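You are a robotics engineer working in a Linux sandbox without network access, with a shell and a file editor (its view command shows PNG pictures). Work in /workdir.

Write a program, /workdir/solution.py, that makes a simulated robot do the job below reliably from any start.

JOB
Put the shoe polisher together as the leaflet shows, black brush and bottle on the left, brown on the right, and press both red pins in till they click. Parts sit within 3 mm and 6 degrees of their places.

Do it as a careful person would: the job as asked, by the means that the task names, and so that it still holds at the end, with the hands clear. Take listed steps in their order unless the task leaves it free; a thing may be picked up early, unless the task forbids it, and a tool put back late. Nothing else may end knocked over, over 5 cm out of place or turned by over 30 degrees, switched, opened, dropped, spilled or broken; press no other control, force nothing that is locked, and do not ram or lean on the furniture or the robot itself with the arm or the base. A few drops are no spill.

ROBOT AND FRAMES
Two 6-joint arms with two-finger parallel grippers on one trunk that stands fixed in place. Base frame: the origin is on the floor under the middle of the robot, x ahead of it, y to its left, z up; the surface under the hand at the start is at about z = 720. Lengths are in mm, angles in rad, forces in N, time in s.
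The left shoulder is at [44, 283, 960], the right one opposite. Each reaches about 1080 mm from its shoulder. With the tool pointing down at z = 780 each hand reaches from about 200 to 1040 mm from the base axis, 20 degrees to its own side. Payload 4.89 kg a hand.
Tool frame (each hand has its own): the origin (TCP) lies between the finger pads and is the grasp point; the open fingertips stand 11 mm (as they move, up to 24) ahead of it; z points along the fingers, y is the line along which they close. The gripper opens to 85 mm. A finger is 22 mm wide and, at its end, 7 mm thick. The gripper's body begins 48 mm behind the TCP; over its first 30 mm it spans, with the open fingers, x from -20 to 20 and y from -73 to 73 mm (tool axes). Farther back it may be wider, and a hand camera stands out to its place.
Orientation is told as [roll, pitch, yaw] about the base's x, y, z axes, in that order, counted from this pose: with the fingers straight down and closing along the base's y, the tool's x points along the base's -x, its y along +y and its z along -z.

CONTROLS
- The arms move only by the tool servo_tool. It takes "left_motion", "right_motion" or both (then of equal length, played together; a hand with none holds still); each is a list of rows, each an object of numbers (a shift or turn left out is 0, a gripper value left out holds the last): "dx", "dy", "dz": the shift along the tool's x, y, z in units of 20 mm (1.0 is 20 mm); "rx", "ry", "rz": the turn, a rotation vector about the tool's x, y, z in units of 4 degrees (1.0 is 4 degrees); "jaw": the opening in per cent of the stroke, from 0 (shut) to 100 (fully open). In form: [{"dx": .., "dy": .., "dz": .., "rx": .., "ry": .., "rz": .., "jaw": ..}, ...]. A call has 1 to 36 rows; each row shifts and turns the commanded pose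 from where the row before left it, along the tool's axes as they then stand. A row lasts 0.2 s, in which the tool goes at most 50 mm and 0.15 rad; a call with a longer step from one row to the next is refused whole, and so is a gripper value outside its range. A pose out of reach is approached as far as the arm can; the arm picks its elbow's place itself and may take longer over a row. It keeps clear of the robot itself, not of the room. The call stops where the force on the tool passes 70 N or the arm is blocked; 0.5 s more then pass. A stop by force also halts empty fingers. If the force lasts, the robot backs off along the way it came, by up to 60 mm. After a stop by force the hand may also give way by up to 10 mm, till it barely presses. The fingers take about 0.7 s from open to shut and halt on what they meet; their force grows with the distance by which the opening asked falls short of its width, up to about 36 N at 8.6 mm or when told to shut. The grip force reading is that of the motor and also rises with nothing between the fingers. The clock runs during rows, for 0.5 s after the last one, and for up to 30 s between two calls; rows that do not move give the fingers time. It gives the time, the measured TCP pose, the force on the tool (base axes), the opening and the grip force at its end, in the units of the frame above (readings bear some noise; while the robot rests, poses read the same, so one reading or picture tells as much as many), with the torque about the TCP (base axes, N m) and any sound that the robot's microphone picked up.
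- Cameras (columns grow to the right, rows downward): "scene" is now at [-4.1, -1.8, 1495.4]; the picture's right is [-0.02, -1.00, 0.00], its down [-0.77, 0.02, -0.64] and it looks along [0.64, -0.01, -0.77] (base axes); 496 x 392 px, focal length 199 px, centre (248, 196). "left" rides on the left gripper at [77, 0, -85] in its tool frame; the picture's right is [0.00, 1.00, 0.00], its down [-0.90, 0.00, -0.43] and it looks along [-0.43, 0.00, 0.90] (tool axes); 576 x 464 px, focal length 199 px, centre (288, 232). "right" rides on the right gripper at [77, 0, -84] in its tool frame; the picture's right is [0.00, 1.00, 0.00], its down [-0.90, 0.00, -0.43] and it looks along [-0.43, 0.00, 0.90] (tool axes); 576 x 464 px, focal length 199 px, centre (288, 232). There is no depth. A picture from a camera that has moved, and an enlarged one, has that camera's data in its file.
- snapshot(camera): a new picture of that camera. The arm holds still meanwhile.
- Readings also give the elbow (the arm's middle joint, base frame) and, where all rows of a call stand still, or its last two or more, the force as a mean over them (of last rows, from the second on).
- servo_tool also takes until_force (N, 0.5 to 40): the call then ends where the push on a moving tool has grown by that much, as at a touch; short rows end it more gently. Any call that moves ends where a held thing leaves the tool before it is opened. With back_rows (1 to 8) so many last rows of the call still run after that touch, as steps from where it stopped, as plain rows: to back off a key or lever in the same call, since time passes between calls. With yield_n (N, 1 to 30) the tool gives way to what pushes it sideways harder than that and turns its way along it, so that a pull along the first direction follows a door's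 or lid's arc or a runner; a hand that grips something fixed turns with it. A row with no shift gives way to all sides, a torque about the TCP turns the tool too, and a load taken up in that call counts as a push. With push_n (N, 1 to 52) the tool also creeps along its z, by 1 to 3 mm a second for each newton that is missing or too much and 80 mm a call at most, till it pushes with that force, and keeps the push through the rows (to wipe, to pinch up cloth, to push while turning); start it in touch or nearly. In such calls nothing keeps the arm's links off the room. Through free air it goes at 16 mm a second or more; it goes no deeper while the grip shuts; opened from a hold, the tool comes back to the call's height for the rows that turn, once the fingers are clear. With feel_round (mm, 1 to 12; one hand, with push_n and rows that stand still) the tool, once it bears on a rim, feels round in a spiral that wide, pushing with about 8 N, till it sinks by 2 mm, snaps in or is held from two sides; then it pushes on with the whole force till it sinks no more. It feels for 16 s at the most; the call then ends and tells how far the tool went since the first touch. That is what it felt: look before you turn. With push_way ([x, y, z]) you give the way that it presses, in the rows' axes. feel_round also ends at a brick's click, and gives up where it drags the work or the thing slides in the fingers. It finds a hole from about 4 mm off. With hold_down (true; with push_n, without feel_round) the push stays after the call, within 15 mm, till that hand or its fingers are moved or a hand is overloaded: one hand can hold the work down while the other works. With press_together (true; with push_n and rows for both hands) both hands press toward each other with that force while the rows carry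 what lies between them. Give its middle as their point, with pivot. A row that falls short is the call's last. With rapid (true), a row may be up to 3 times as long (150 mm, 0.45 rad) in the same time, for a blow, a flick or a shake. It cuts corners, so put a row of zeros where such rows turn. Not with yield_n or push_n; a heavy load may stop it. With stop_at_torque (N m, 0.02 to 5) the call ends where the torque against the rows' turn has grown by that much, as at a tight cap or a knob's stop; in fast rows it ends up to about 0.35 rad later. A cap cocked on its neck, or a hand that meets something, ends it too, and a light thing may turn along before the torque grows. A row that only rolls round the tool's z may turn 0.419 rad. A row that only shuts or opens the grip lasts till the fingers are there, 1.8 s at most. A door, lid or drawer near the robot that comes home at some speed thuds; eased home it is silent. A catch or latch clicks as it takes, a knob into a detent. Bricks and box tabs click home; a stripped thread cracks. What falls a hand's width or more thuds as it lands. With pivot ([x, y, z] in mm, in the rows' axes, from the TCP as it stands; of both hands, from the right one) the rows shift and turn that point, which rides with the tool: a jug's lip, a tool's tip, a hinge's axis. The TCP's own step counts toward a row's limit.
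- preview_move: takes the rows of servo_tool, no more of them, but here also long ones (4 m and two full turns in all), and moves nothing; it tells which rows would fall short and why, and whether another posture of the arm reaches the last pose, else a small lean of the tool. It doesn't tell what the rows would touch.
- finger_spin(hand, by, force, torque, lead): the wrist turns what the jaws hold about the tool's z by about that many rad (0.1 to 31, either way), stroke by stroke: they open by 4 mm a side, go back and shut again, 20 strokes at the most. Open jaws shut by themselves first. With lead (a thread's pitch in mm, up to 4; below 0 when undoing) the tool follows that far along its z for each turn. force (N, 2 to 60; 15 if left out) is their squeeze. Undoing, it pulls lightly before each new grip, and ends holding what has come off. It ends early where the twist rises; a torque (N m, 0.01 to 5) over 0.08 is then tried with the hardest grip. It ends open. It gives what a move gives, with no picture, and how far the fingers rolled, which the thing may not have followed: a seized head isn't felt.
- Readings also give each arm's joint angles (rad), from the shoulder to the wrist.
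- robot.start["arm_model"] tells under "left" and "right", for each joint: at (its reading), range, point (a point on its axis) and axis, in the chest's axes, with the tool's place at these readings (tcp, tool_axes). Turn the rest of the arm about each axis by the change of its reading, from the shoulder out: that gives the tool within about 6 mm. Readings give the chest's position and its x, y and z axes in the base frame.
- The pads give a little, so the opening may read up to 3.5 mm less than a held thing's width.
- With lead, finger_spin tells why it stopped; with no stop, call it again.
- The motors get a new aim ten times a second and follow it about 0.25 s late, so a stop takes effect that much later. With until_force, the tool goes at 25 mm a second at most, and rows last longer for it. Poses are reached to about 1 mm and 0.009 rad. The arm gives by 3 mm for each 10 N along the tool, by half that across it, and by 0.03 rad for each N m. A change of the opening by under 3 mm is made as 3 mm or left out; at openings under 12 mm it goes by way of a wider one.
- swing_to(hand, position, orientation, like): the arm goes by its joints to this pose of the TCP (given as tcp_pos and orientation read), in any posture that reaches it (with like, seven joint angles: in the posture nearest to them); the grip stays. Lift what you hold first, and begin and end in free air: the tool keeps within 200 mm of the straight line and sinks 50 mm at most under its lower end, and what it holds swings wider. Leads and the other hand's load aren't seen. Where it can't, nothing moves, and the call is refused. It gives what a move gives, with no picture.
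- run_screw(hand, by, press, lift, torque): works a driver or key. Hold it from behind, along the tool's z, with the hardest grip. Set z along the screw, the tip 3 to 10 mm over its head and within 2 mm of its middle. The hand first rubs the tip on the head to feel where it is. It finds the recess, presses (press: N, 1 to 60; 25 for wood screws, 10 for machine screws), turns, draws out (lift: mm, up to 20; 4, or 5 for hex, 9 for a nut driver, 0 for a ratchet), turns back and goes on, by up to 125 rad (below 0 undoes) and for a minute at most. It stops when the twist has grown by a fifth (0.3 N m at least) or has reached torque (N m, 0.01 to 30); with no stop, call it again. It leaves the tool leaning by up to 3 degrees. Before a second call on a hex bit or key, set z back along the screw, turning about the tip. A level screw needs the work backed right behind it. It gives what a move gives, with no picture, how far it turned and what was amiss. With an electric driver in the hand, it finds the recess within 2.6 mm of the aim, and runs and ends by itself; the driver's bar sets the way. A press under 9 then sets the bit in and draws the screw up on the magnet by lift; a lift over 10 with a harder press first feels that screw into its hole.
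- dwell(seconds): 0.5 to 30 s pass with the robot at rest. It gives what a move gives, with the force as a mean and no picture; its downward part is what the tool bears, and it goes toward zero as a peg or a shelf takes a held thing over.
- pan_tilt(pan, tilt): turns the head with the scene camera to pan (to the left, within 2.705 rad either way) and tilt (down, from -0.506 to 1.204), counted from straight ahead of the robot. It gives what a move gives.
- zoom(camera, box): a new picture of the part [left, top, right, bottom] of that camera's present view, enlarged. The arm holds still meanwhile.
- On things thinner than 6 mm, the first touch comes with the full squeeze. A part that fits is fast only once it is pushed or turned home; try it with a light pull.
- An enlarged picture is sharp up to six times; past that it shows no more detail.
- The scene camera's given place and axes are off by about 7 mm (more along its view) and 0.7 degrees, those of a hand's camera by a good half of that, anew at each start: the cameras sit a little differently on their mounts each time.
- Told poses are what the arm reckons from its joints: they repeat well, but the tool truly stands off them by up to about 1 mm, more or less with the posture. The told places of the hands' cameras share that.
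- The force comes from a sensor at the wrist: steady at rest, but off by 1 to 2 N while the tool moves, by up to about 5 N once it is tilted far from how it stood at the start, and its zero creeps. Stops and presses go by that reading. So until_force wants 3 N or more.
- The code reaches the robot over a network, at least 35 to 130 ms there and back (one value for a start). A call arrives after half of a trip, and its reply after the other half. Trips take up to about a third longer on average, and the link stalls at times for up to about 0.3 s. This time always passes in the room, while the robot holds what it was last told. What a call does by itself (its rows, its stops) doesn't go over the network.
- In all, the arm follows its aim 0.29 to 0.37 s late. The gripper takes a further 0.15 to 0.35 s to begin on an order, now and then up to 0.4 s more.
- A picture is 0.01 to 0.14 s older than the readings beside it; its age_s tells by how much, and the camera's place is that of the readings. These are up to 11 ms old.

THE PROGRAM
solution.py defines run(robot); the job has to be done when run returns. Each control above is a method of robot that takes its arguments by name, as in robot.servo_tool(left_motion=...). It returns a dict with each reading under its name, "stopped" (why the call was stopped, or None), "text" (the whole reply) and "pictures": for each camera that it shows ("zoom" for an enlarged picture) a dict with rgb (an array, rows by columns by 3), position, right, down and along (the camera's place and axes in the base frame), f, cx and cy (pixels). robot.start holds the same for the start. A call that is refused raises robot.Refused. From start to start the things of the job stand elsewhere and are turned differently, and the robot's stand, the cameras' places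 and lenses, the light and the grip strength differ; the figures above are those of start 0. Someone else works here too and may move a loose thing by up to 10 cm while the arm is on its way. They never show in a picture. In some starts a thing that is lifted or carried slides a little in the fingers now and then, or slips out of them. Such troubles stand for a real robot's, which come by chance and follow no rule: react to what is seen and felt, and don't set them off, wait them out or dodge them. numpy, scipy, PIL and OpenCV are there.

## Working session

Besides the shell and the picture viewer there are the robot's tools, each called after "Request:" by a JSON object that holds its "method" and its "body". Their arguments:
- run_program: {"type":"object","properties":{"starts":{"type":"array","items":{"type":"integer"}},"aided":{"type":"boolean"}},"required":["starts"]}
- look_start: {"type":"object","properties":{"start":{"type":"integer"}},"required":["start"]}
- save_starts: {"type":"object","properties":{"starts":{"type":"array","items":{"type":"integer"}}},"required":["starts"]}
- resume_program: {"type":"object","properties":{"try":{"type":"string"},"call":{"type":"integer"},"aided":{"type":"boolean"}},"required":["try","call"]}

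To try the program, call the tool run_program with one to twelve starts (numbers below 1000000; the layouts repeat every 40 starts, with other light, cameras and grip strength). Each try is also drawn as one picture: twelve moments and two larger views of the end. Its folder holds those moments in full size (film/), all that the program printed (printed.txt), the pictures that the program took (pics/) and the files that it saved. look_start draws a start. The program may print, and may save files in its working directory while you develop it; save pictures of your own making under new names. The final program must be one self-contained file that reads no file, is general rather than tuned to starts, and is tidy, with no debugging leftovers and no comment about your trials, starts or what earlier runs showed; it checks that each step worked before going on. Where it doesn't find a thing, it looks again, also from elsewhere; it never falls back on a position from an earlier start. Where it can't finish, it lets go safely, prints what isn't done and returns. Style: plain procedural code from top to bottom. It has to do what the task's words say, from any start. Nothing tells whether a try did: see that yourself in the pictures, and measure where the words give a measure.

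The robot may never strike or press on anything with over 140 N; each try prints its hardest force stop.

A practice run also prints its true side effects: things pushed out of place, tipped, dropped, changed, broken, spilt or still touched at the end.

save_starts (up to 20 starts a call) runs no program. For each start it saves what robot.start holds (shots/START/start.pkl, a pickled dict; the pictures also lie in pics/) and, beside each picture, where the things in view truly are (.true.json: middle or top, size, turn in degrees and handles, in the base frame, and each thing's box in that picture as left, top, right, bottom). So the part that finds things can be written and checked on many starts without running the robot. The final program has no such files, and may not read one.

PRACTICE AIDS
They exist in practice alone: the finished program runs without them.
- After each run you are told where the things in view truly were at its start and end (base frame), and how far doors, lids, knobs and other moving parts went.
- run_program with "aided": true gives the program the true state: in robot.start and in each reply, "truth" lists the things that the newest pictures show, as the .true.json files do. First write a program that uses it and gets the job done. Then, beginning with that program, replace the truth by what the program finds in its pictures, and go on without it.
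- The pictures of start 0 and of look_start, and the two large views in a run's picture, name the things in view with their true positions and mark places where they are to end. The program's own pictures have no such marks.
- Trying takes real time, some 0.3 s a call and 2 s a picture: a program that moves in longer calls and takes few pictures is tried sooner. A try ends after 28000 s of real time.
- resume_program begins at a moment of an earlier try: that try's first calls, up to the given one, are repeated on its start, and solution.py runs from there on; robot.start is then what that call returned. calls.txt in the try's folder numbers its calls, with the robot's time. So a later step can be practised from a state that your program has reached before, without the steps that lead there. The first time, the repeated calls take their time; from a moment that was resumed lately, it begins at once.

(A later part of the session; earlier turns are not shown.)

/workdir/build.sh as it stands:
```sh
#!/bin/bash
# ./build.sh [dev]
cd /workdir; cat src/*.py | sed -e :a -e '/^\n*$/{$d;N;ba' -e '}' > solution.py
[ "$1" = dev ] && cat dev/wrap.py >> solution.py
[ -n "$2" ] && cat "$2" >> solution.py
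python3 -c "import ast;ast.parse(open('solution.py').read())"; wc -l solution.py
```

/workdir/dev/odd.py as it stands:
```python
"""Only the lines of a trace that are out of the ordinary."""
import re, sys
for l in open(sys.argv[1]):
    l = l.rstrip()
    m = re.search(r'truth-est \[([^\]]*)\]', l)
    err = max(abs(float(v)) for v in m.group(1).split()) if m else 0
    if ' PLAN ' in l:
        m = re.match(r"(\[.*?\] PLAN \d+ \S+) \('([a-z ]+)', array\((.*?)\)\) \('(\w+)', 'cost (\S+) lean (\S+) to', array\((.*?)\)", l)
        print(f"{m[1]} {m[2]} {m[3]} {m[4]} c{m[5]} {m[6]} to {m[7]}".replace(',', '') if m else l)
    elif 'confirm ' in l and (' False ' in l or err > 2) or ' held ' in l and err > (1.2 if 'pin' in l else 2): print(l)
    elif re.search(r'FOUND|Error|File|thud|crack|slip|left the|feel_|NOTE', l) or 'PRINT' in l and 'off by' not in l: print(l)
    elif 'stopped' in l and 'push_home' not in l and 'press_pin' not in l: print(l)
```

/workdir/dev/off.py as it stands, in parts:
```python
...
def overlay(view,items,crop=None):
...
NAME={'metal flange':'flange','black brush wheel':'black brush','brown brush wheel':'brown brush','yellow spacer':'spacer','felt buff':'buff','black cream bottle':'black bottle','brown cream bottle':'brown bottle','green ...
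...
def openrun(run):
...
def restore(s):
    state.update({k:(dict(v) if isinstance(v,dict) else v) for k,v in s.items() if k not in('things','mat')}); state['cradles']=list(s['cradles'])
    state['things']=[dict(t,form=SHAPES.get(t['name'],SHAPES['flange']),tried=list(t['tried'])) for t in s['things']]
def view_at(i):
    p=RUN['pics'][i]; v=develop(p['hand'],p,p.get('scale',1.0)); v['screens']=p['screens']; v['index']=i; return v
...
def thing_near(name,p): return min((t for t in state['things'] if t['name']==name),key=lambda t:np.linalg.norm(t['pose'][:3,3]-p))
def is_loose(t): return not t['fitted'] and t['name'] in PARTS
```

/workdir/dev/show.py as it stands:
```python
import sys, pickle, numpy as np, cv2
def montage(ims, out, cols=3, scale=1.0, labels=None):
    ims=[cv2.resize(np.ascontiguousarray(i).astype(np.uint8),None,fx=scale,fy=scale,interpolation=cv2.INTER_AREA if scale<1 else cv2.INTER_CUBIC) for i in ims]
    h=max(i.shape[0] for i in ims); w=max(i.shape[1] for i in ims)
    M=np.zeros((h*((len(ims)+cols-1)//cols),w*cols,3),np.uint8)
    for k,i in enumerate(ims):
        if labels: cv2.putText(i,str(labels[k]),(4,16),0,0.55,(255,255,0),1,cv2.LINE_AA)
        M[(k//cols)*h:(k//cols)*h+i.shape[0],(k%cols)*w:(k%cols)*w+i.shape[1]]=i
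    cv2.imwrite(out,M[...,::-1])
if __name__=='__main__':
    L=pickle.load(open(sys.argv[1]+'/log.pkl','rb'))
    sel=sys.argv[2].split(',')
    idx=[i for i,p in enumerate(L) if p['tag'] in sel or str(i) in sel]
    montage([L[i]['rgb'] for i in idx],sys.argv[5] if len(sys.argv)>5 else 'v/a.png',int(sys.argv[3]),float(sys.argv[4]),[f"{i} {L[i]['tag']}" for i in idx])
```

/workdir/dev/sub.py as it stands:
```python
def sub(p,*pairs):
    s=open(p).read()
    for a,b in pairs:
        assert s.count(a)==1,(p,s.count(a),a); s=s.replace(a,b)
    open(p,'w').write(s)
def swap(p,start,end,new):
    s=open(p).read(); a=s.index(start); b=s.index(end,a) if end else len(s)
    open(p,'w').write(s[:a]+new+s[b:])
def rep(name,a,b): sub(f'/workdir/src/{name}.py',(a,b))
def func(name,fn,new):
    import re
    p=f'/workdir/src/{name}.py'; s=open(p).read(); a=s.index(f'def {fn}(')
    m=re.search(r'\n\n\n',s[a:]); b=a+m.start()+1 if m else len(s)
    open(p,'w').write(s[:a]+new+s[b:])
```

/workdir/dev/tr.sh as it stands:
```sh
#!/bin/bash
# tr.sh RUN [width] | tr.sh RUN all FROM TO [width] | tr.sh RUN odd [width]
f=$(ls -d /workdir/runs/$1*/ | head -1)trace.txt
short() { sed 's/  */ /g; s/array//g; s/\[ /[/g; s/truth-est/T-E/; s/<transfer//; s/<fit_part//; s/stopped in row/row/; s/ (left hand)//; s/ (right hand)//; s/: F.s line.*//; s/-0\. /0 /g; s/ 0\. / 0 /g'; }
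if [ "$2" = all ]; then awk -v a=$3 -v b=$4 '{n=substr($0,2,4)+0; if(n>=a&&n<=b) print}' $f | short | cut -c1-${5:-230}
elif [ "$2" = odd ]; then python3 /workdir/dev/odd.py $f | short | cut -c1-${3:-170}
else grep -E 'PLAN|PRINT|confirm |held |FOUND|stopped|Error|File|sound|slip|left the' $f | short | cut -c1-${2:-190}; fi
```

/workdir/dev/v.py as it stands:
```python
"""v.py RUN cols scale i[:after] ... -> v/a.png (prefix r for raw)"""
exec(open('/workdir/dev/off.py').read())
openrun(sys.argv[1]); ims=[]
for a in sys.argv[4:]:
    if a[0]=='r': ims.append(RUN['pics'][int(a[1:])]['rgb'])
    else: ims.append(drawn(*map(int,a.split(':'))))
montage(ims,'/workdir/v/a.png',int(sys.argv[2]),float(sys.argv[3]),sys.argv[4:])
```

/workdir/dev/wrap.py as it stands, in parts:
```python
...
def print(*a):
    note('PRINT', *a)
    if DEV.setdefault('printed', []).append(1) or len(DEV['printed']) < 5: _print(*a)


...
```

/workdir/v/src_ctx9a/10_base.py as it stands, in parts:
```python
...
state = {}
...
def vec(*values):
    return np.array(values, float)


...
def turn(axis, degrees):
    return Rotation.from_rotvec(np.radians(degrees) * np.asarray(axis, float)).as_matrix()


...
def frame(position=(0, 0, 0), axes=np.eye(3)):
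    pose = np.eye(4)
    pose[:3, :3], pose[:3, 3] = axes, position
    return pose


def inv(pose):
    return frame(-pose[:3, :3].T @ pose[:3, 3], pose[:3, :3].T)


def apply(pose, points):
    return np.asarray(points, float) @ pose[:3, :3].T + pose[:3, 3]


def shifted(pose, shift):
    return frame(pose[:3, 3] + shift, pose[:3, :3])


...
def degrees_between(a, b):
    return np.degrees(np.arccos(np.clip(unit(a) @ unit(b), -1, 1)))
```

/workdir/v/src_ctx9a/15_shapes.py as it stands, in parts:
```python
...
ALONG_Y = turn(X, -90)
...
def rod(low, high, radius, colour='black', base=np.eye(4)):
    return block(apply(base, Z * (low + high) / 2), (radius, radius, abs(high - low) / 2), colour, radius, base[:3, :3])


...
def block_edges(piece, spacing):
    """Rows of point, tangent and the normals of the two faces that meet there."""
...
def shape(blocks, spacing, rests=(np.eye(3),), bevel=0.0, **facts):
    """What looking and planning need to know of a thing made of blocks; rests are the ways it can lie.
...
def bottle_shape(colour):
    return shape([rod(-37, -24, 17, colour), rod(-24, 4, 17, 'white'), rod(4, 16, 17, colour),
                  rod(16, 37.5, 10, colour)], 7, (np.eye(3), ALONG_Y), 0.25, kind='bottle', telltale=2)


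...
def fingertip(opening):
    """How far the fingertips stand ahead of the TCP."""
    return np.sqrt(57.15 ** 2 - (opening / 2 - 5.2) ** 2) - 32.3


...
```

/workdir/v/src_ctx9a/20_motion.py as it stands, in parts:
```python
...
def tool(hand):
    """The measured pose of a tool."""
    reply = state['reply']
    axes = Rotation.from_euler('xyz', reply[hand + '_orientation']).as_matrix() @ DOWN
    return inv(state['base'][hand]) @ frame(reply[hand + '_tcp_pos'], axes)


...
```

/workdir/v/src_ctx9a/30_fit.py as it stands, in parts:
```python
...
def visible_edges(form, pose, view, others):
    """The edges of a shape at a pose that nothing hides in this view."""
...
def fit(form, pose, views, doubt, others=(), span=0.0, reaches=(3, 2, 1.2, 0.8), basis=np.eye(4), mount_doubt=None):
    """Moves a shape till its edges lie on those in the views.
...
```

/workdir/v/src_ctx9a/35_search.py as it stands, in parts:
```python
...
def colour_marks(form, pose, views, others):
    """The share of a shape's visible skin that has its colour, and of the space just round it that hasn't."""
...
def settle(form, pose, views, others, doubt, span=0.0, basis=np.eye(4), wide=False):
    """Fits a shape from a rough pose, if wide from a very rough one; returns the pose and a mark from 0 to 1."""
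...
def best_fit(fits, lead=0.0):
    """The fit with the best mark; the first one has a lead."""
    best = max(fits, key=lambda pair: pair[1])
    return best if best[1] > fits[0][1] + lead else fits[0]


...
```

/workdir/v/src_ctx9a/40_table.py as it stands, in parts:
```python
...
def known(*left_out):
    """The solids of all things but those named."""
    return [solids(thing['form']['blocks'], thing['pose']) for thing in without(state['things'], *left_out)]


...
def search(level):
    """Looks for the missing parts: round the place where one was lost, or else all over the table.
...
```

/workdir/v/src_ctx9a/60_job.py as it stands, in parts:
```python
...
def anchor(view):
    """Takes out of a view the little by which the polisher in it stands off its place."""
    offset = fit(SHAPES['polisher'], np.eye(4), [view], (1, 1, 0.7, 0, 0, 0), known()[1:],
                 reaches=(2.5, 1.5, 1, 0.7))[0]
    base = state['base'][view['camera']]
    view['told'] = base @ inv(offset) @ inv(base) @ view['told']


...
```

```bash
cd /workdir && dev/tr.sh 038_start104 all 430 505 200 | grep -v ' look ' | cut -c1-220 | head -90
```

```text
[430 901.6] watch 13 gu88 gu81 bl77 br77
[430 901.6] PLAN 13 0.0s ('black bottle', ([-140.2, 210.2, 38.1])) ('left', 'cost -0.1 lean 0/0 to', ([0. , 29. , 115.1]), 'grip', ([0. , 0 , 19.7]), 49.5, 45.5, '')
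[431 906.1] l travel<side_view<approach 16 rows jaw50 p [-94.8 256.6 157.2] miss [-1. 0 -0.2] F [-1.0, 0.0, -0.1] gap 49.9 
[433 908.0] l travel<approach 5 rows jaw50 p [-140.4 211.4 113.1] miss [-0.6 1. 0.3] F [0.0, 0.0, 0.3] gap 49.9 
[434 908.0] confirm black bottle [151, 152] True mark 0.73 [-140.3 210.4 38. ] moved [-0.2 0.2 -0.1] axis [0. 0 100.] (T-E [0.3 -0.4 -1. ] tilt 0)
[435 909.2] l take<carry_out 1 rows jaw50 p [-140. 210.3 93.3] miss [0.3 0 0.6] F [-0.6, 0.0, 0.1] gap 49.9 
[436 911.1] l take<carry_out 5 rows until=6 p [-140.2 210.2 66.2] miss [0.1 -0.1 0.5] F [-0.9, -0.1, 0.2] gap 49.9 
[437 912.6] l take<carry_out 4 rows until=6 p [-140.2 210.3 57.3] miss [0.1 0 -0.4] F [-0.5, -0.1, 0.2] gap 49.9 
[438 915.0] l set_jaw<take 5 rows jaw0 p [-140.3 210.3 57.5] miss [0. 0 -0.2] F [-0.3, 0.1, 1.0] gap 33.5 
[439 916.9] l take<carry_out 6 rows until=20 p [-140.5 210.1 87.4] miss [-0.2 -0.2 -0.3] F [-1.0, 0.3, -0.8] gap 33.5 
[440 920.5] l travel<line_up<bring_home 14 rows p [0.3 29.2 168.6] miss [0.3 0.2 0.1] F [-0.9, -0.2, -0.5] gap 33.5 
[441 925.2] r travel<go_to_see<peek 19 rows jaw85 p [0.9 -86.9 231.8] miss [-0.7 0 0 ] F [-0.2, -1.7, -0.8] gap 85.3 
[443 925.2] held black bottle change [0.1 0.9 -0.1] [0 -0.1 0.2] (T-E [0.3 -0.4 -0.4] tilt 0)
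[444 930.7] r travel<park<use 20 rows p [-299.6 -581.2 370. ] miss [1.1 -0.5 -0.3] F [0.3, -0.9, 1.0] gap 85.3 
[445 932.3] l line_up<bring_home 4 rows p [-0.6 28.8 160.7] miss [-0.1 0.5 0.3] F [-0.8, -0.2, -0.5] gap 33.5 
[446 935.4] l push_home<bring_home 12 rows until=10.0 p [0.1 28.4 135.3] miss [0.6 0.1 4.9] F [-2.2, 1.0, 8.1] gap 33.5 
[447 940.3] r travel<go_to_see<peek 20 rows jaw85 p [1.1 -86.8 198.8] miss [-0.8 0.2 0.2] F [-0.2, -2.3, -0.4] gap 85.3 
[449 940.3] held black bottle change [-2.6 -0.5 -0.1] [-1.2 -18.6 -0.3] (T-E [-2.2 1.3 -1. ] tilt 0)
[450 945.8] r travel<park<use 20 rows p [-300.4 -581.5 370.6] miss [0.3 -0.8 0.3] F [1.0, -0.9, 1.3] gap 85.3 
[451 947.5] l bring_home<carry_out 5 rows p [-0.8 28.3 163.3] miss [-0.3 0 -0.3] F [-0.6, 0.2, -1.0] gap 33.5 
[452 949.3] l travel<line_up<bring_home 5 rows p [2.6 26.1 167.8] miss [-0.2 -0.2 -0.3] F [-1.5, 0.1, -0.7] gap 33.5 
[453 954.3] r travel<go_to_see<peek 21 rows jaw85 p [-116.3 27.3 232.1] miss [-0.5 -0.4 0.7] F [0.9, -2.4, 2.9] gap 85.3 
[455 954.3] held black bottle change [2.5 0.3 0.5] [1.3 18.8 0.1] (T-E [-0.2 -0.2 -0.1] tilt 19)
[456 960.0] r travel<park<use 21 rows p [-300.4 -581.4 369.9] miss [0.3 -0.7 -0.4] F [0.8, -1.0, 0.7] gap 85.3 
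[457 961.8] l travel<line_up<bring_home 5 rows p [0 28.4 169.3] miss [0.4 -0.1 0.5] F [-0.4, -0.2, -0.4] gap 33.5 
[458 966.7] r travel<go_to_see<peek 20 rows jaw85 p [1.4 -86.7 232.1] miss [-0.4 0.5 -0.1] F [-0.1, -1.9, -0.6] gap 85.3 
[460 966.7] held black bottle change [-0.2 -0.1 -0.1] [0. 0.2 0 ] (T-E [-0.4 0.2 -0.5] tilt 0)
[461 972.2] r travel<park<use 20 rows p [-300.4 -581. 370.3] miss [0.3 -0.3 0 ] F [0.3, -0.8, 1.2] gap 85.3 
[462 973.8] l line_up<bring_home 4 rows p [-0.1 28.5 160.7] miss [0.4 -0.2 -0.1] F [-0.9, 0.1, -0.4] gap 33.5 
[463 976.9] l push_home<bring_home 12 rows until=10.0 p [0.1 28.5 135.4] miss [0.6 -0.2 4.6] F [-2.5, 1.2, 8.4] gap 33.5 
[464 981.8] r travel<go_to_see<peek 20 rows jaw85 p [1.1 -86.7 198.5] miss [-0.8 0.6 0.1] F [-0.4, -1.6, 0.1] gap 85.3 
[466 981.8] held black bottle change [-2.6 -0.1 -0.4] [-1.1 -19.1 -0.4] (T-E [-1.4 1.3 -1.1] tilt 0)
[467 987.3] r travel<park<use 20 rows p [-300.7 -580.6 370.1] miss [0 0.1 -0.2] F [0.7, -0.3, 1.4] gap 85.3 
[468 989.0] l bring_home<carry_out 5 rows p [-0.5 28.9 164. ] miss [0 0.2 -0.1] F [-0.8, 0.4, -0.9] gap 33.5 
[469 990.8] l travel<line_up<bring_home 5 rows p [2.4 26.1 168. ] miss [-0.2 -0.3 -0.2] F [-1.4, 0.5, -0.8] gap 33.5 
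[470 995.9] r travel<go_to_see<peek 21 rows jaw85 p [-116.4 27.2 231.1] miss [-0.6 -0.3 -0.4] F [1.1, -3.2, 2.6] gap 85.3 
[472 995.9] held black bottle change [2.9 0.6 -0.1] [1. 18.7 0.2] (T-E [-0.8 -0.5 -1.5] tilt 19)
[473 1001.6] r travel<park<use 21 rows p [-300.5 -580.8 369.9] miss [0.2 -0.1 -0.4] F [1.0, -0.6, 1.5] gap 85.3 
[474 1003.4] l travel<line_up<bring_home 5 rows p [-0.1 28.6 168.6] miss [0.4 0.5 0.3] F [-0.6, 0.0, -1.1] gap 33.5 
[475 1008.3] r travel<go_to_see<peek 20 rows jaw85 p [1.3 -85.7 231.6] miss [-0.5 1. -0.5] F [-0.3, -1.6, -0.3] gap 85.3 
[477 1008.3] held black bottle change [-0.4 -0.5 0.4] [0.2 0.4 0.1] (T-E [-0.4 0 0.1] tilt 0)
[478 1013.8] r travel<park<use 20 rows p [-299.9 -581.2 370.1] miss [0.8 -0.5 -0.2] F [1.5, -0.9, 1.2] gap 85.3 
[479 1015.4] l line_up<bring_home 4 rows p [-0.2 28.9 161.1] miss [0.4 0.1 0.4] F [-0.9, 0.3, -0.7] gap 33.5 
[480 1018.5] l push_home<bring_home 12 rows until=10.0 p [0.3 28.8 135.4] miss [0.9 0 4.7] F [-2.3, 1.2, 7.9] gap 33.5 
[481 1023.4] r travel<go_to_see<peek 20 rows jaw85 p [1.3 -86.9 198.6] miss [-0.9 0.1 0.1] F [-0.1, -2.2, 0.0] gap 85.3 
[483 1023.4] held black bottle change [-2.9 -0.1 0.4] [-0.9 -18.3 -0.3] (T-E [-1.9 2.2 -0.5] tilt 0)
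[484 1028.9] r travel<park<use 20 rows p [-300. -581.6 369.9] miss [0.7 -0.9 -0.4] F [1.3, -0.5, 1.7] gap 85.3 
[485 1030.7] l bring_home<carry_out 5 rows p [0.2 28.7 164.6] miss [0.8 -0.1 0.6] F [-0.6, 0.4, -0.9] gap 33.5 
[486 1032.4] l travel<line_up<bring_home 5 rows p [2.3 26.5 169.3] miss [0.1 -0.1 0.3] F [-1.8, 0.5, -0.6] gap 33.5 
[487 1037.5] r travel<go_to_see<peek 21 rows jaw85 p [-115.3 27.6 231.6] miss [0.3 -0.2 -0.4] F [1.0, -2.4, 2.6] gap 85.3 
[489 1037.5] held black bottle change [3.3 0.2 -0.4] [0.9 18. 0.2] (T-E [0 -0.5 -1. ] tilt 18)
[490 1043.2] r travel<park<use 21 rows p [-300. -581.3 369.7] miss [0.7 -0.6 -0.6] F [0.6, -0.3, 1.0] gap 85.3 
[491 1045.0] l travel<line_up<bring_home 5 rows p [-0.4 28.6 169.4] miss [-0.1 0.3 0.7] F [-0.9, 0.0, -0.5] gap 33.5 
[492 1049.6] r travel<go_to_see<peek 19 rows jaw85 p [0.5 -86.9 232.4] miss [-0.7 0 -0.1] F [0.3, -1.9, -0.1] gap 85.3 
[494 1049.6] held black bottle change [-0.6 -0.2 0.1] [0.1 0.4 0 ] (T-E [-0.3 0.2 -0.6] tilt 0)
[495 1054.9] r travel<park<use 19 rows p [-299.8 -581.6 370.2] miss [0.9 -0.9 -0.1] F [1.0, -0.6, 1.4] gap 85.3 
[496 1056.5] l line_up<bring_home 4 rows p [-0.6 28.8 161. ] miss [0.1 -0.2 0.2] F [-0.8, 0.5, -0.5] gap 33.5 
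[497 1059.6] l push_home<bring_home 12 rows until=10.0 p [-0.1 28.6 135.3] miss [0.6 -0.4 4.5] F [-2.2, 1.0, 8.3] gap 33.5 
[498 1064.5] r travel<go_to_see<peek 20 rows jaw85 p [1.6 -86.9 198.1] miss [-0.3 0.5 -0.2] F [0.0, -1.3, 0.1] gap 85.3 
[500 1064.5] held black bottle change [-1.4 -0.3 -0.8] [-0.2 -17.7 0 ] (T-E [-0.5 1.7 -1.5] tilt 0)
[501 1070.0] r travel<park<use 20 rows p [-300.8 -581.2 369.7] miss [-0.1 -0.5 -0.6] F [1.4, -0.5, 1.4] gap 85.3 
[502 1071.8] l bring_home<carry_out 5 rows p [-0.7 29.5 164.4] miss [0 0.5 0.2] F [-1.0, 0.4, -1.2] gap 33.5 
[502 1071.8] NOTE lay_down 
[503 1075.2] l travel<lay_down 13 rows p [-137.7 207.7 97.3] miss [-0.1 0.2 0.8] F [-1.3, 0.5, -0.2] gap 33.5 
[504 1078.9] l lay_down<carry_out 14 rows until=5 p [-136.5 206.8 59.3] miss [1.1 -0.7 2.8] F [-1.6, -0.1, 1.1] gap 33.5 row 14
[505 1080.7] l set_jaw<let_go<lay_down 3 rows jaw50 p [-136.5 206.8 59.3] miss [1.1 -0.7 0 ] F [-1.8, 0.1, 0.3] gap 49.1 
```

```bash
cd /workdir && export OMP_NUM_THREADS=1 && dev/tr.sh 038_start104 all 441 456 200 | grep ' look '; python3 dev/v.py 038_start104 2 1 153 154 155 156
```

```text
[442 925.2] look 153 right close_look<peek<measure_held
[443 925.2] look 154 left close_look<measure_held<line_up
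[448 940.3] look 155 right close_look<peek<measure_held
[449 940.3] look 156 left close_look<measure_held<bring_home
[454 954.3] look 157 right close_look<peek<measure_held
[455 954.3] look 158 left close_look<measure_held<line_up
```

View /workdir/v/a.png

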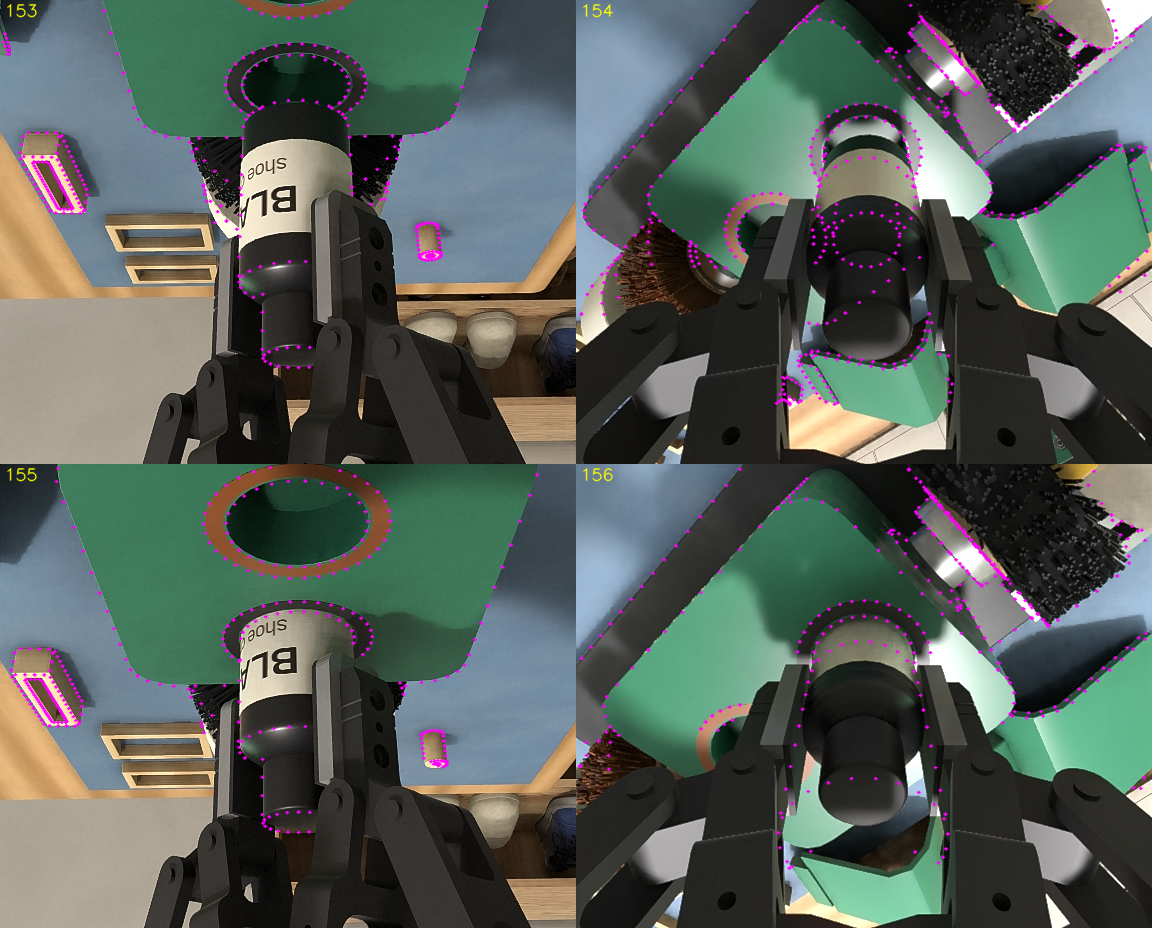

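```bash
cd /workdir && export OMP_NUM_THREADS=1 && cat dev/t_held.py | head -40; cat > v/t2.py <<'E'
exec(open('/workdir/dev/off.py').read())
openrun('038_start104')
restore(RUN['pics'][156]['state']); hand='left'
views=[view_at(155),view_at(156)]
thing=thing_near('black bottle',vec(0,29,115)); form=thing['form']; now=tool(hand); start=thing['pose']; held=inv(now)@start
for v in views: anchor(v)
others, pads = known(thing), inv(held) @ frame(Z * (fingertip(33.5) - 6))
slack=(2.5, 1.2, 2.5, 2.5, 6, 2.5)
sag = now[:3, 1] * now[2, 1] - Z
starts=[(start,0)]+[(shifted(start, length * sag), 0) for length in (4, 8)] + [(start, 9)]
starts += [(start @ pads @ frame(axes=turn(Y, angle)) @ inv(pads), 5) for angle in (-36, -24, -12, 12, 24, 36)]
ims=[]
for s,span in starts:
    pose,mark=settle(form,s,views,others,slack,span,pads)
    print(round(mark,2),pose[:3,3],degrees_between(pose[:3,2],Z).round(),np.round(colour_marks(form,pose,views,others),2),[len(visible_edges(form,pose,v,others)) for v in views])
    if len(ims)<2 or (mark>0.5 and degrees_between(pose[:3,2],Z)>10 and len(ims)<4): ims+=[overlay(v,[(form,pose,others)]) for v in views]
cv2.imwrite('/workdir/v/a.png',np.vstack([np.hstack(ims[:2]),np.hstack(ims[-2:])])[...,::-1])
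E
timeout 300 python3 v/t2.py
```

```text
exec(open('/workdir/dev/off.py').read())
np.set_printoptions(precision=1)
kinds=sys.argv[1].split(',')
for run in sys.argv[2:]:
    openrun(run); M=RUN['end']['M']
    for i,p in enumerate(RUN['pics']):
        if 'measure_held<bring' not in p['tag']: continue
        restore(p['state']); hand=p['hand']; now=tool(hand)
        thing=min(state['things'],key=lambda t:np.linalg.norm(t['pose'][:3,3]-apply(now,Z*30))+99*(not is_loose(t)))
        if not any(k in thing['name'] for k in kinds): continue
        form=thing['form']; v=view_at(i); others=known(thing); start=thing['pose']
        def err(pose):
            c=apply(pose,-10*Z*(thing['name']=='pin'))
            t=min((vec(*t['centre'])-M for t in p['truth'] if NAME.get(t['name'])==thing['name']),key=lambda t:np.linalg.norm(t-c))
            return (t-c)@now[:3,:3]
        pads=inv(thing['pose'])@now@frame(Z*(fingertip(gap(hand))-6))
        firm, slack = (0.7, 1.2, 0.7, 2, 3, 2), (2.5, 1.2, 2.5, 2.5, 6, 2.5)
        pose,mark=settle(form,start,[v],others,firm,0,pads)
        out=f"{run[-2:]} {i:3d} {thing['name']:12s} prior {err(start)} firm {err(pose)} {mark:.2f} cm {np.array(colour_marks(form,pose,[v],others))*10}"
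        starts=[(shifted(start,-l*Z),0) for l in (4,8)]+[(start,9)]+[(start @ pads @ frame(axes=turn(Y, a)) @ inv(pads), 5) for a in (-36, -24, -12, 12, 24, 36)]
        pose,mark=best_fit([settle(form,s,[v],others,slack,sp,pads) for s,sp in starts])
        out+=f" alt {err(pose)} {np.degrees(np.linalg.norm(log(pose[:3,:3].T@start[:3,:3]))):.0f}d {mark:.2f} cm {np.array(colour_marks(form,pose,[v],others))*10}"
        print(out.replace('  ',' '))
0.58 [  0.63  28.39 115.64] 1.0 [0.78 0.55] [34, 56]
0.59 [  0.61  28.19 115.59] 1.0 [0.78 0.55] [34, 56]
0.55 [  0.56  28.19 106.79] 1.0 [0.78 0.75] [33, 54]
0.59 [  0.63  28.39 115.64] 1.0 [0.78 0.55] [34, 56]
0.41 [  1.25  29.05 113.81] 32.0 [0.75 0.56] [21, 42]
0.68 [  1.57  27.21 116.14] 18.0 [0.9  0.89] [31, 56]
0.6 [  0.65  28.17 115.62] 1.0 [0.78 0.55] [34, 56]
0.49 [  1.03  27.87 111.72] 7.0 [0.79 0.6 ] [38, 56]
0.39 [  0.45  28.83 114.88] 23.0 [0.59 0.59] [46, 54]
0.29 [ -3.94  33.97 117.53] 35.0 [0.57 0.39] [44, 63]
```

View /workdir/v/a.png

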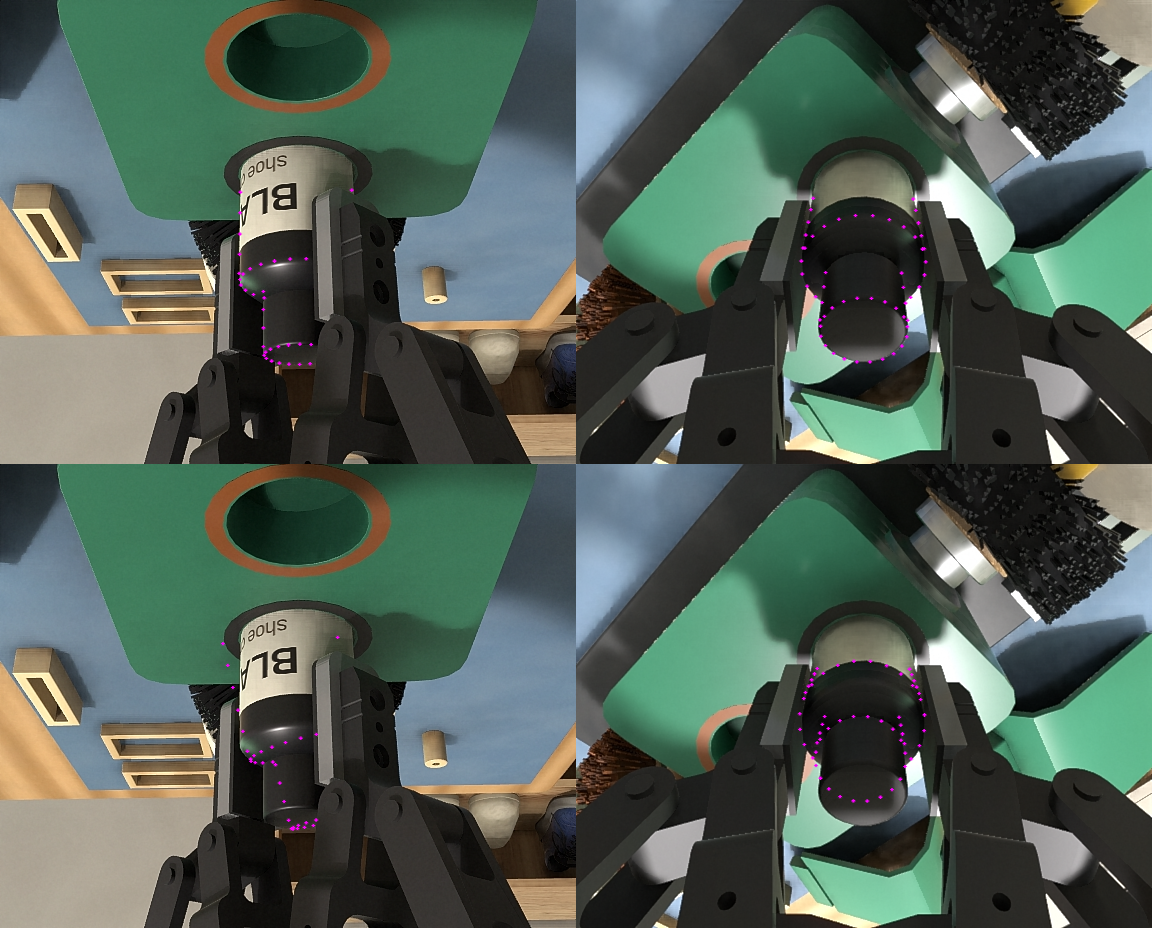

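```bash
cd /workdir && cat > v/t3.py <<'E'
import glob,re,numpy as np,collections
n=collections.Counter(); 
for f in sorted(glob.glob('/workdir/runs/0[23]*/trace.txt')):
    run=f.split('/')[-2]
    if int(run[:3])<28: continue
    for l in open(f):
        m=re.search(r'\] held ([a-z ]+) change \[([^\]]+)\] \[([^\]]+)\] \(truth-est \[([^\]]+)\] tilt ([\d.]+)',l)
        if not m: continue
        d,r,e=(np.array(m[k].split(),float) for k in (2,3,4)); n[m[1]]+=1
        if run=='038_start104' and 'bottle' in m[1]: continue
        if np.linalg.norm(e)>2.8 or np.linalg.norm(r)>9 or np.linalg.norm(d)>4: print(run[1:].replace('_start',':'),l[1:5],m[1],'d',d,'r',r,'err',e,'tilt',m[5])
print(n)
E
python3 v/t3.py | sed 's/  */ /g' | cut -c1-140 | tail -120
```

```text
28:54 525 guard d [-0.9 8.2 0.1] r [-8.1 0. -0.1] err [-0.3 0.6 0. ] tilt 8
28:84 121 flange d [ 2.5 -0.6 3.4] r [ 0.1 0.4 -0. ] err [-0.5 1.2 1.1] tilt 91
29:20 289 buff d [-2.2 -0.7 8. ] r [ 0.7 -2.5 -0.7] err [ -1.4 -0.5 -14.2] tilt 90
29:20 294 buff d [ 1.6 -0.3 14.2] r [-0.6 2.4 1. ] err [-0.2 0.6 0. ] tilt 91
29:20 389 pin d [ 2.4 0.3 -3. ] r [ -0.1 -26.5 -0.2] err [-0.3 -1.3 -2.3] tilt 1
29:20 395 pin d [-1.7 -0.2 3.9] r [-0.7 28.7 0.4] err [-0.1 0.6 0.1] tilt 26
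29:23 432 buff d [-0.1 -1. 6. ] r [ 1.1 -5.9 0.1] err [-0.4 0.3 -0.6] tilt 89
29:23 810 guard d [-0.5 0.5 0.1] r [-0.7 -0.5 -0.3] err [-4.7 -0.6 -1.5] tilt 4
29:26 522 guard d [-4.3 -1. 3.5] r [-0.1 -3.3 0. ] err [ 1. -0.1 0.8] tilt 3
30:82 462 black bottle d [-0.5 0.7 4.1] r [ 0.1 -0.1 -0.4] err [-0. -0.1 -0.5] tilt 0
30:88 458 pin d [-1.1 1.6 0.4] r [ 1.1 -9.7 -1.8] err [-0.1 -0.6 -0.2] tilt 12
31:94 523 guard d [-0.3 6.4 -0.6] r [-7.9 -0.4 0.3] err [-0.7 0.6 -0. ] tilt 8
35:97 482 black bottle d [-0.3 0.5 4. ] r [ 0. 0.1 -0.3] err [-0.2 -0.6 -0.7] tilt 0
36:180 122 flange d [ 1.8 -0.8 4.7] r [-0. 0.8 0.1] err [-0.4 0.8 0.2] tilt 90
36:97 261 buff d [-0.8 0.2 12.9] r [-0.1 0.6 0.1] err [ 0.2 0.6 -0.3] tilt 91
37:60 517 black bottle d [1.7 0.7 5.2] r [ 0.1 0.8 -0.3] err [-0.2 0.7 -0.1] tilt 0
37:60 612 guard d [1.9 5.7 1.8] r [-4.1 1.6 -2.2] err [-0. -1.2 0. ] tilt 5
37:61 480 black bottle d [-0.2 0.8 4.6] r [-0.4 -0.1 0.3] err [ 0.4 -0.1 -0.5] tilt 1
37:65 309 buff d [ 0.3 -0.8 5.4] r [-0.1 -0.1 0.6] err [0.1 0.2 0. ] tilt 91
37:66 638 guard d [-4.2 -1. 0.3] r [ 0.1 -2.4 -0. ] err [ 0.8 -0.5 0.4] tilt 2
38:107 547 guard d [ 1.1 -3.1 4.2] r [ 3.4 2.4 -0.4] err [ 0.6 -0.2 -0.2] tilt 4
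Counter({'flange': 252, 'pin': 249, 'guard': 221, 'black bottle': 166, 'buff': 132, 'spacer': 128, 'brown bottle': 114, 'black brush': 64, '
```

```bash
cd /workdir && export OMP_NUM_THREADS=1 && cat > v/t4.py <<'E'
exec(open('/workdir/dev/off.py').read())
import re
cv2.setNumThreads(1)
# measure the label's borders
res={-24:[],4:[]}
for run in ['038_start104','038_start100','037_start63','036_start93']:
    openrun(run)
    for l in open(f'/workdir/runs/{run}/trace.txt'):
        m=re.search(r'confirm (b[a-z]+ bottle) \[([\d, ]+)\] True',l)
        if not m: continue
        idx=[int(x) for x in m[2].split(',')]
        if idx[-1]+1>=len(RUN['pics']): continue
        restore(RUN['pics'][idx[-1]]['state']); V=[view_at(i) for i in idx]
        th=[t for t in state['things'] if t['name']==m[1]][0]
        pose,mk=settle(th['form'],th['pose'],V,known(th),(3,3,3,5,5,5))
        for z in res:
            if z<0 and pose[2,3]>80: continue
            f=dict(th['form'],edges=block_edges(rod(z,z,17),7)+np.array([[0,0,z],[0,0,0],[0,0,0],[0,0,0]]))
            p2,s,_=fit(f,pose,V,(0,0,3,0,0,0),known(th),0,(3,2,1.2))
            res[z].append((round((inv(pose)@p2)[2,3],1),round(s,2)))
print(res)
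E
timeout 500 python3 v/t4.py | sed 's/np.float64//g'
```

```text
{-24: [((0.6), (0.97)), ((1.0), (1.0)), ((0.2), (1.0)), ((-1.9), (0.28)), ((0.4), (1.0)), ((-1.5), (0.22)), ((0.4), (1.0)), ((-1.4), (0.31)), ((0.3), (1.0)), ((0.9), (1.0)), ((1.0), (0.98)), ((1.1), (0.93)), ((1.1), (0.95)), ((0.4), (0.97)), ((1.0), (1.0)), ((-0.1), (1.0)), ((0.2), (1.0)), ((0.7), (1.0)), ((1.2), (1.0)), ((0.1), (1.0)), ((0.3), (1.0)), ((0.7), (1.0)), ((0.4), (1.0))], 4: [((3.1), (1.0)), ((3.4), (1.0)), ((2.8), (1.0)), ((-2.0), (0.21)), ((3.0), (1.0)), ((-1.2), (0.24)), ((2.8), (1.0)), ((1.8), (0.19)), ((2.8), (1.0)), ((3.4), (1.0)), ((3.4), (1.0)), ((3.2), (1.0)), ((3.4), (1.0)), ((3.5), (1.0)), ((3.5), (1.0)), ((2.9), (1.0)), ((3.4), (0.98)), ((3.2), (1.0)), ((3.4), (1.0)), ((2.9), (0.98)), ((3.6), (1.0)), ((3.6), (0.98)), ((3.6), (1.0)), ((3.2), (1.0)), ((2.4), (0.6)), ((3.1), (1.0)), ((3.5), (1.0)), ((2.8), (1.0)), ((3.3), (1.0)), ((2.9), (1.0)), ((3.4), (0.98))]}
```

```bash
cd /workdir && export OMP_NUM_THREADS=1 && cat > v/t5.py <<'E'
exec(open('/workdir/dev/off.py').read())
import re
cv2.setNumThreads(1)
def new_shape(colour):
    low, high = -23.5, 7.2
    return shape([rod(-37, low, 17, colour), rod(low, high, 17, 'white'), rod(high, 16, 17, colour),
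                  rod(16, 37.5, 10, colour), rod(low, low, 17), rod(high, high, 17)], 7, (np.eye(3), ALONG_Y), 0.25, kind='bottle', telltale=2)
NEW={n+' bottle':new_shape(n) for n in ('black','brown')}
for run in sys.argv[1:]:
    openrun(run); P=RUN['pics']; k=0
    for i,p in enumerate(P):
        if not p['tag'].startswith('close_look<measure_held'): continue
        restore(p['state']); hand=p['hand']; now=tool(hand)
        thing=min([t for t in state['things'] if is_loose(t)],key=lambda t:np.linalg.norm(t['pose'][:3,3]-apply(now,Z*20)))
        if 'bottle' not in thing['name']: continue
        k+=1
        if k>6: break
        views=[view_at(i-1),view_at(i)]; start=thing['pose']; held=inv(now)@start
        for v in views: anchor(v)
        others, pads = known(thing), inv(held) @ frame(Z * (fingertip(33.5) - 6))
        slack=(2.5, 1.2, 2.5, 2.5, 6, 2.5); sag = now[:3, 1] * now[2, 1] - Z
        starts=[(start,0)]+[(shifted(start, length * sag), 0) for length in (4, 8)] + [(start, 9)]
        starts += [(start @ pads @ frame(axes=turn(Y, angle)) @ inv(pads), 5) for angle in (-36, -24, -12, 12, 24, 36)]
        T=min((vec(*t['centre'])-RUN['end']['M'] for t in p['truth'] if NAME.get(t['name'])==thing['name']),key=lambda t:np.linalg.norm(t-start[:3,3]))
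        out=f"{run[-6:]} {i} {thing['name'][:5]} {p['tag'].split('<')[-1][:5]}"
        for form in (thing['form'],NEW[thing['name']]):
            R=[settle(form,s,views,others,slack,span,pads) for s,span in starts]
            good=[m for q,m in R if np.linalg.norm(q[:3,3]-T)<2.5 and degrees_between(q[:3,2],Z)<4]
            bad=[m for q,m in R if not(np.linalg.norm(q[:3,3]-T)<2.5 and degrees_between(q[:3,2],Z)<4)]
            out+=f" | first {R[0][1]:.2f} good {max(good,default=0):.2f} bad {max(bad,default=0):.2f} err {(T-best_fit(R,0.04)[0][:3,3]).round(1)}"
        print(re.sub(' +',' ',out),flush=True)
E
(timeout 550 python3 v/t5.py 038_start104 038_start100 037_start60 036_start165 > v/o1.txt 2>&1 &  timeout 550 python3 v/t5.py 037_start61 036_start139 036_start168 037_start66 > v/o2.txt 2>&1; wait); cat v/o1.txt v/o2.txt
```

```text
art104 154 black line_ | first 0.75 good 0.75 bad 0.55 err [ 0.2 0.1 -0.3] | first 0.84 good 0.84 bad 0.55 err [ 0.3 0.1 -0.3]
art104 156 black bring | first 0.58 good 0.60 bad 0.68 err [-1.6 0.8 -1.1] | first 0.65 good 0.65 bad 0.52 err [-0.6 -0.5 -0.7]
art104 158 black line_ | first 0.46 good 0.46 bad 0.80 err [-0.2 0.2 -0.1] | first 0.49 good 0.49 bad 0.84 err [-0.1 0.1 -0.5]
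art104 160 black line_ | first 0.77 good 0.77 bad 0.59 err [-0.4 0.3 -0.6] | first 0.84 good 0.84 bad 0.46 err [-0.3 0.1 -0.6]
art104 162 black bring | first 0.58 good 0.58 bad 0.68 err [-1.3 1.2 -1.1] | first 0.64 good 0.64 bad 0.53 err [ 0.3 -0.3 -0.7]
art104 164 black line_ | first 0.49 good 0.00 bad 0.80 err [-0.3 -0. -0.9] | first 0.45 good 0.00 bad 0.84 err [-0.3 -0.1 -1.1]
art100 169 black line_ | first 0.76 good 0.76 bad 0.61 err [-0. -0.5 -0.9] | first 0.84 good 0.85 bad 0.59 err [ 0. -0.5 -1.1]
art100 171 black bring | first 0.65 good 0.65 bad 0.58 err [0.1 0.1 0.1] | first 0.68 good 0.69 bad 0.55 err [-0.1 0.1 0.1]
art100 180 brown line_ | first 0.67 good 0.67 bad 0.59 err [0.3 0.2 0.3] | first 0.73 good 0.73 bad 0.58 err [0.2 0.2 0.1]
art100 182 brown bring | first 0.67 good 0.67 bad 0.57 err [ 0.5 0.5 -0.8] | first 0.68 good 0.68 bad 0.56 err [ 0.2 0.1 -0.8]
tart60 193 black line_ | first 0.49 good 0.76 bad 0.53 err [-0.3 0.4 0.1] | first 0.50 good 0.79 bad 0.54 err [-0.1 0.1 -0.3]
tart60 195 black line_ | first 0.80 good 0.80 bad 0.58 err [-0.4 -0.1 0.1] | first 0.81 good 0.81 bad 0.51 err [-0.2 -0.4 -0.3]
tart60 197 black bring | first 0.66 good 0.68 bad 0.54 err [-0.3 0.2 -0.7] | first 0.69 good 0.69 bad 0.45 err [-0.4 0.3 -0.7]
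tart60 206 brown line_ | first 0.71 good 0.72 bad 0.56 err [-0.6 -0.2 -0.6] | first 0.78 good 0.78 bad 0.62 err [-0.6 -0.2 -0.7]
tart60 208 brown bring | first 0.68 good 0.68 bad 0.51 err [-0.1 0.5 -0.8] | first 0.71 good 0.71 bad 0.46 err [-0.2 0.5 -0.8]
art165 154 black line_ | first 0.76 good 0.77 bad 0.62 err [ 0.3 0. -0.8] | first 0.83 good 0.84 bad 0.45 err [ 0.5 -0.1 -0.9]
art165 156 black bring | first 0.74 good 0.74 bad 0.63 err [ 0.2 0.4 -0.7] | first 0.77 good 0.78 bad 0.54 err [ 0.3 0.4 -0.8]
art165 165 brown line_ | first 0.66 good 0.66 bad 0.55 err [ 0.2 -0.4 0.1] | first 0.71 good 0.72 bad 0.56 err [ 0.2 -0.4 -0.2]
art165 167 brown bring | first 0.59 good 0.59 bad 0.54 err [ 0.5 0.7 -0.7] | first 0.62 good 0.62 bad 0.54 err [ 0.3 0.1 -0.7]
tart61 173 black line_ | first 0.74 good 0.74 bad 0.59 err [ 0.2 0.3 -0.4] | first 0.79 good 0.79 bad 0.63 err [ 0.4 0.1 -0.3]
tart61 175 black line_ | first 0.75 good 0.76 bad 0.61 err [ 0.2 -0.5 -0.8] | first 0.82 good 0.82 bad 0.63 err [ 0.3 -0.6 -0.8]
tart61 177 black bring | first 0.70 good 0.76 bad 0.59 err [0. 0.6 0.6] | first 0.74 good 0.74 bad 0.51 err [ 0.1 0.5 -0. ]
tart61 186 brown line_ | first 0.67 good 0.68 bad 0.57 err [ 0.4 -0.1 -0.3] | first 0.72 good 0.73 bad 0.59 err [ 0.4 -0.2 -0.4]
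tart61 188 brown bring | first 0.64 good 0.64 bad 0.61 err [0.4 0.2 0.2] | first 0.67 good 0.67 bad 0.59 err [0.5 0.1 0.1]
art139 154 black line_ | first 0.74 good 0.75 bad 0.63 err [ 0.1 -0.1 -1. ] | first 0.80 good 0.80 bad 0.47 err [ 0.2 -0.2 -1. ]
art139 156 black bring | first 0.74 good 0.74 bad 0.65 err [-0.6 0.3 -0.7] | first 0.79 good 0.80 bad 0.54 err [-0.4 0.3 -0.8]
art139 165 brown line_ | first 0.61 good 0.61 bad 0.53 err [ 0.4 0.1 -0. ] | first 0.68 good 0.68 bad 0.54 err [ 0.6 0.2 -0.2]
art139 167 brown bring | first 0.53 good 0.54 bad 0.50 err [ 0.8 0.4 -0.8] | first 0.60 good 0.61 bad 0.44 err [ 0.5 0.1 -0.8]
art168 154 black line_ | first 0.80 good 0.80 bad 0.65 err [-1.1 -1.1 -0.2] | first 0.85 good 0.85 bad 0.51 err [-1. -1.2 -0.3]
art168 156 black bring | first 0.75 good 0.76 bad 0.69 err [-0.3 -0.8 -0.8] | first 0.80 good 0.80 bad 0.54 err [-0.4 -0.7 -0.8]
art168 165 brown line_ | first 0.75 good 0.76 bad 0.61 err [-0.3 -0.6 -0.9] | first 0.79 good 0.79 bad 0.60 err [-0.3 -0.6 -1.1]
art168 167 brown bring | first 0.63 good 0.65 bad 0.52 err [ 0.2 -0.2 0. ] | first 0.68 good 0.68 bad 0.49 err [ 0. -0.4 -0.1]
tart66 204 black line_ | first 0.76 good 0.76 bad 0.57 err [-0.1 0.1 -0.6] | first 0.83 good 0.83 bad 0.52 err [-0.1 0.1 -0.8]
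tart66 206 black bring | first 0.67 good 0.68 bad 0.54 err [-0.6 0.3 -0.5] | first 0.70 good 0.71 bad 0.50 err [-0.5 0.3 -0.7]
tart66 215 brown line_ | first 0.75 good 0.75 bad 0.62 err [ 0.2 -0.3 -0.9] | first 0.80 good 0.80 bad 0.62 err [ 0.3 -0.4 -1.1]
tart66 217 brown bring | first 0.65 good 0.65 bad 0.52 err [ 0.9 -0.1 -0.8] | first 0.65 good 0.67 bad 0.50 err [ 0.9 -0.2 -0.9]
```

```bash
cd /workdir && export OMP_NUM_THREADS=1 && cat > v/e.py <<'E'
exec(open('/workdir/dev/sub.py').read())
func('15_shapes','bottle_shape','''def bottle_shape(colour):
    low, high = -23.5, 7.2
    body = [rod(-37, low, 17, colour), rod(low, high, 17, 'white'), rod(high, 16, 17, colour), rod(16, 37.5, 10, colour)]
    label = [rod(low, low, 17), rod(high, high, 17)]
    return shape(body + label, 7, (np.eye(3), ALONG_Y), 0.25, kind='bottle', telltale=2)
''')
E
python3 v/e.py; awk 'length>120' src/*.py
(timeout 570 python3 dev/t_sv.py 038_start104 038_start105 036_start165 036_start139 037_start61 037_start66 > v/o1.txt 2>&1 &  timeout 570 python3 dev/t_sv.py 036_start168 036_start180 036_start97 037_start62 037_start63 038_start107 > v/o2.txt 2>&1; wait); cat v/o1.txt v/o2.txt
```

```text
    body = [rod(-37, low, 17, colour), rod(low, high, 17, 'white'), rod(high, 16, 17, colour), rod(16, 37.5, 10, colour)]
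8:104 12 le60 gu82 bu79 blbr64 brbr67 blbo80 brbo77 bo66 naru58 sp76 pi71 fl64 po88 st64   
8:105 12 le71 gu87 bu81 blbr63 brbr65 blbo81 brbo76 bo57 naru79 sp78 pi65 fl63 po87 st73   
6:165 12 le60 gu77 bu76 blbr63 brbr68 blbo83 brbo79 bo66 naru83 sp72 pi66 fl61 po86 st73  {'stand': 1} 
6:139 12 le69 gu74 bu81 blbr67 brbr61 blbo82 brbo76 bo54 naru80 sp72 pi69 fl60 po91 st82  {'stand': 1} 
7:61 12 le62 gu85 bu82 blbr66 brbr62 blbo76 brbo79 bo50 naru54 sp76 pi73 fl61 po89 st74   
7:66 12 le74 gu85 bu82 blbr64 brbr65 blbo84 brbo77 bo54 naru53 sp78 pi72 fl65 po92 st72   
6:168 12 le72 gu74 bu82 blbr63 brbr70 blbo71 brbo79 bo70 naru72 sp75 pi65 fl62 po92 st74  {'post': 1, 'stand': 1} 
6:180 12 le70 gu78 bu81 blbr62 brbr65 blbo79 brbo77 bo59 naru64 sp78 pi62 fl61 po88 st78  {'stand': 1} 
6:97 12 le71 gu79 bu83 blbr64 brbr68 blbo78 brbo83 bo58 naru63 sp77 pi73 fl66 po91 st72  {'stand': 1} 
7:62 12 le73 gu84 bu82 blbr62 brbr70 blbo76 brbo78 bo54 naru82 sp76 pi73 fl63 po90 st65   
7:63 12 le68 gu77 bu80 blbr65 brbr65 blbo80 brbo79 bo53 naru52 sp75 pi68 fl64 po90 st79  {'stand': 1} 
8:107 12 le70 gu70 bu82 blbr69 brbr64 blbo77 brbo78 bo56 naru57 sp77 pi70 fl62 po89 st82  {'stand': 1} 
```

```bash
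cd /workdir && cat > v/e.py <<'E'
exec(open('/workdir/dev/sub.py').read())
func('15_shapes','bottle_shape','''def bottle_shape(colour):
    low, high = -23.5, 7.2
    body = [rod(-37, low, 17, colour), rod(low, high, 17, 'white'), rod(high, 16, 17, colour)]
    cap, label_edges = rod(16, 37.5, 10, colour), [rod(low, low, 17), rod(high, high, 17)]
    return shape([*body, cap, *label_edges], 7, (np.eye(3), ALONG_Y), 0.25, kind='bottle', telltale=2)
''')
E
python3 v/e.py; awk 'length>120' src/*.py; ./build.sh dev; rm -rf v/src_ctx9b; cp -r src v/src_ctx9b
```

```text
2319 solution.py
```

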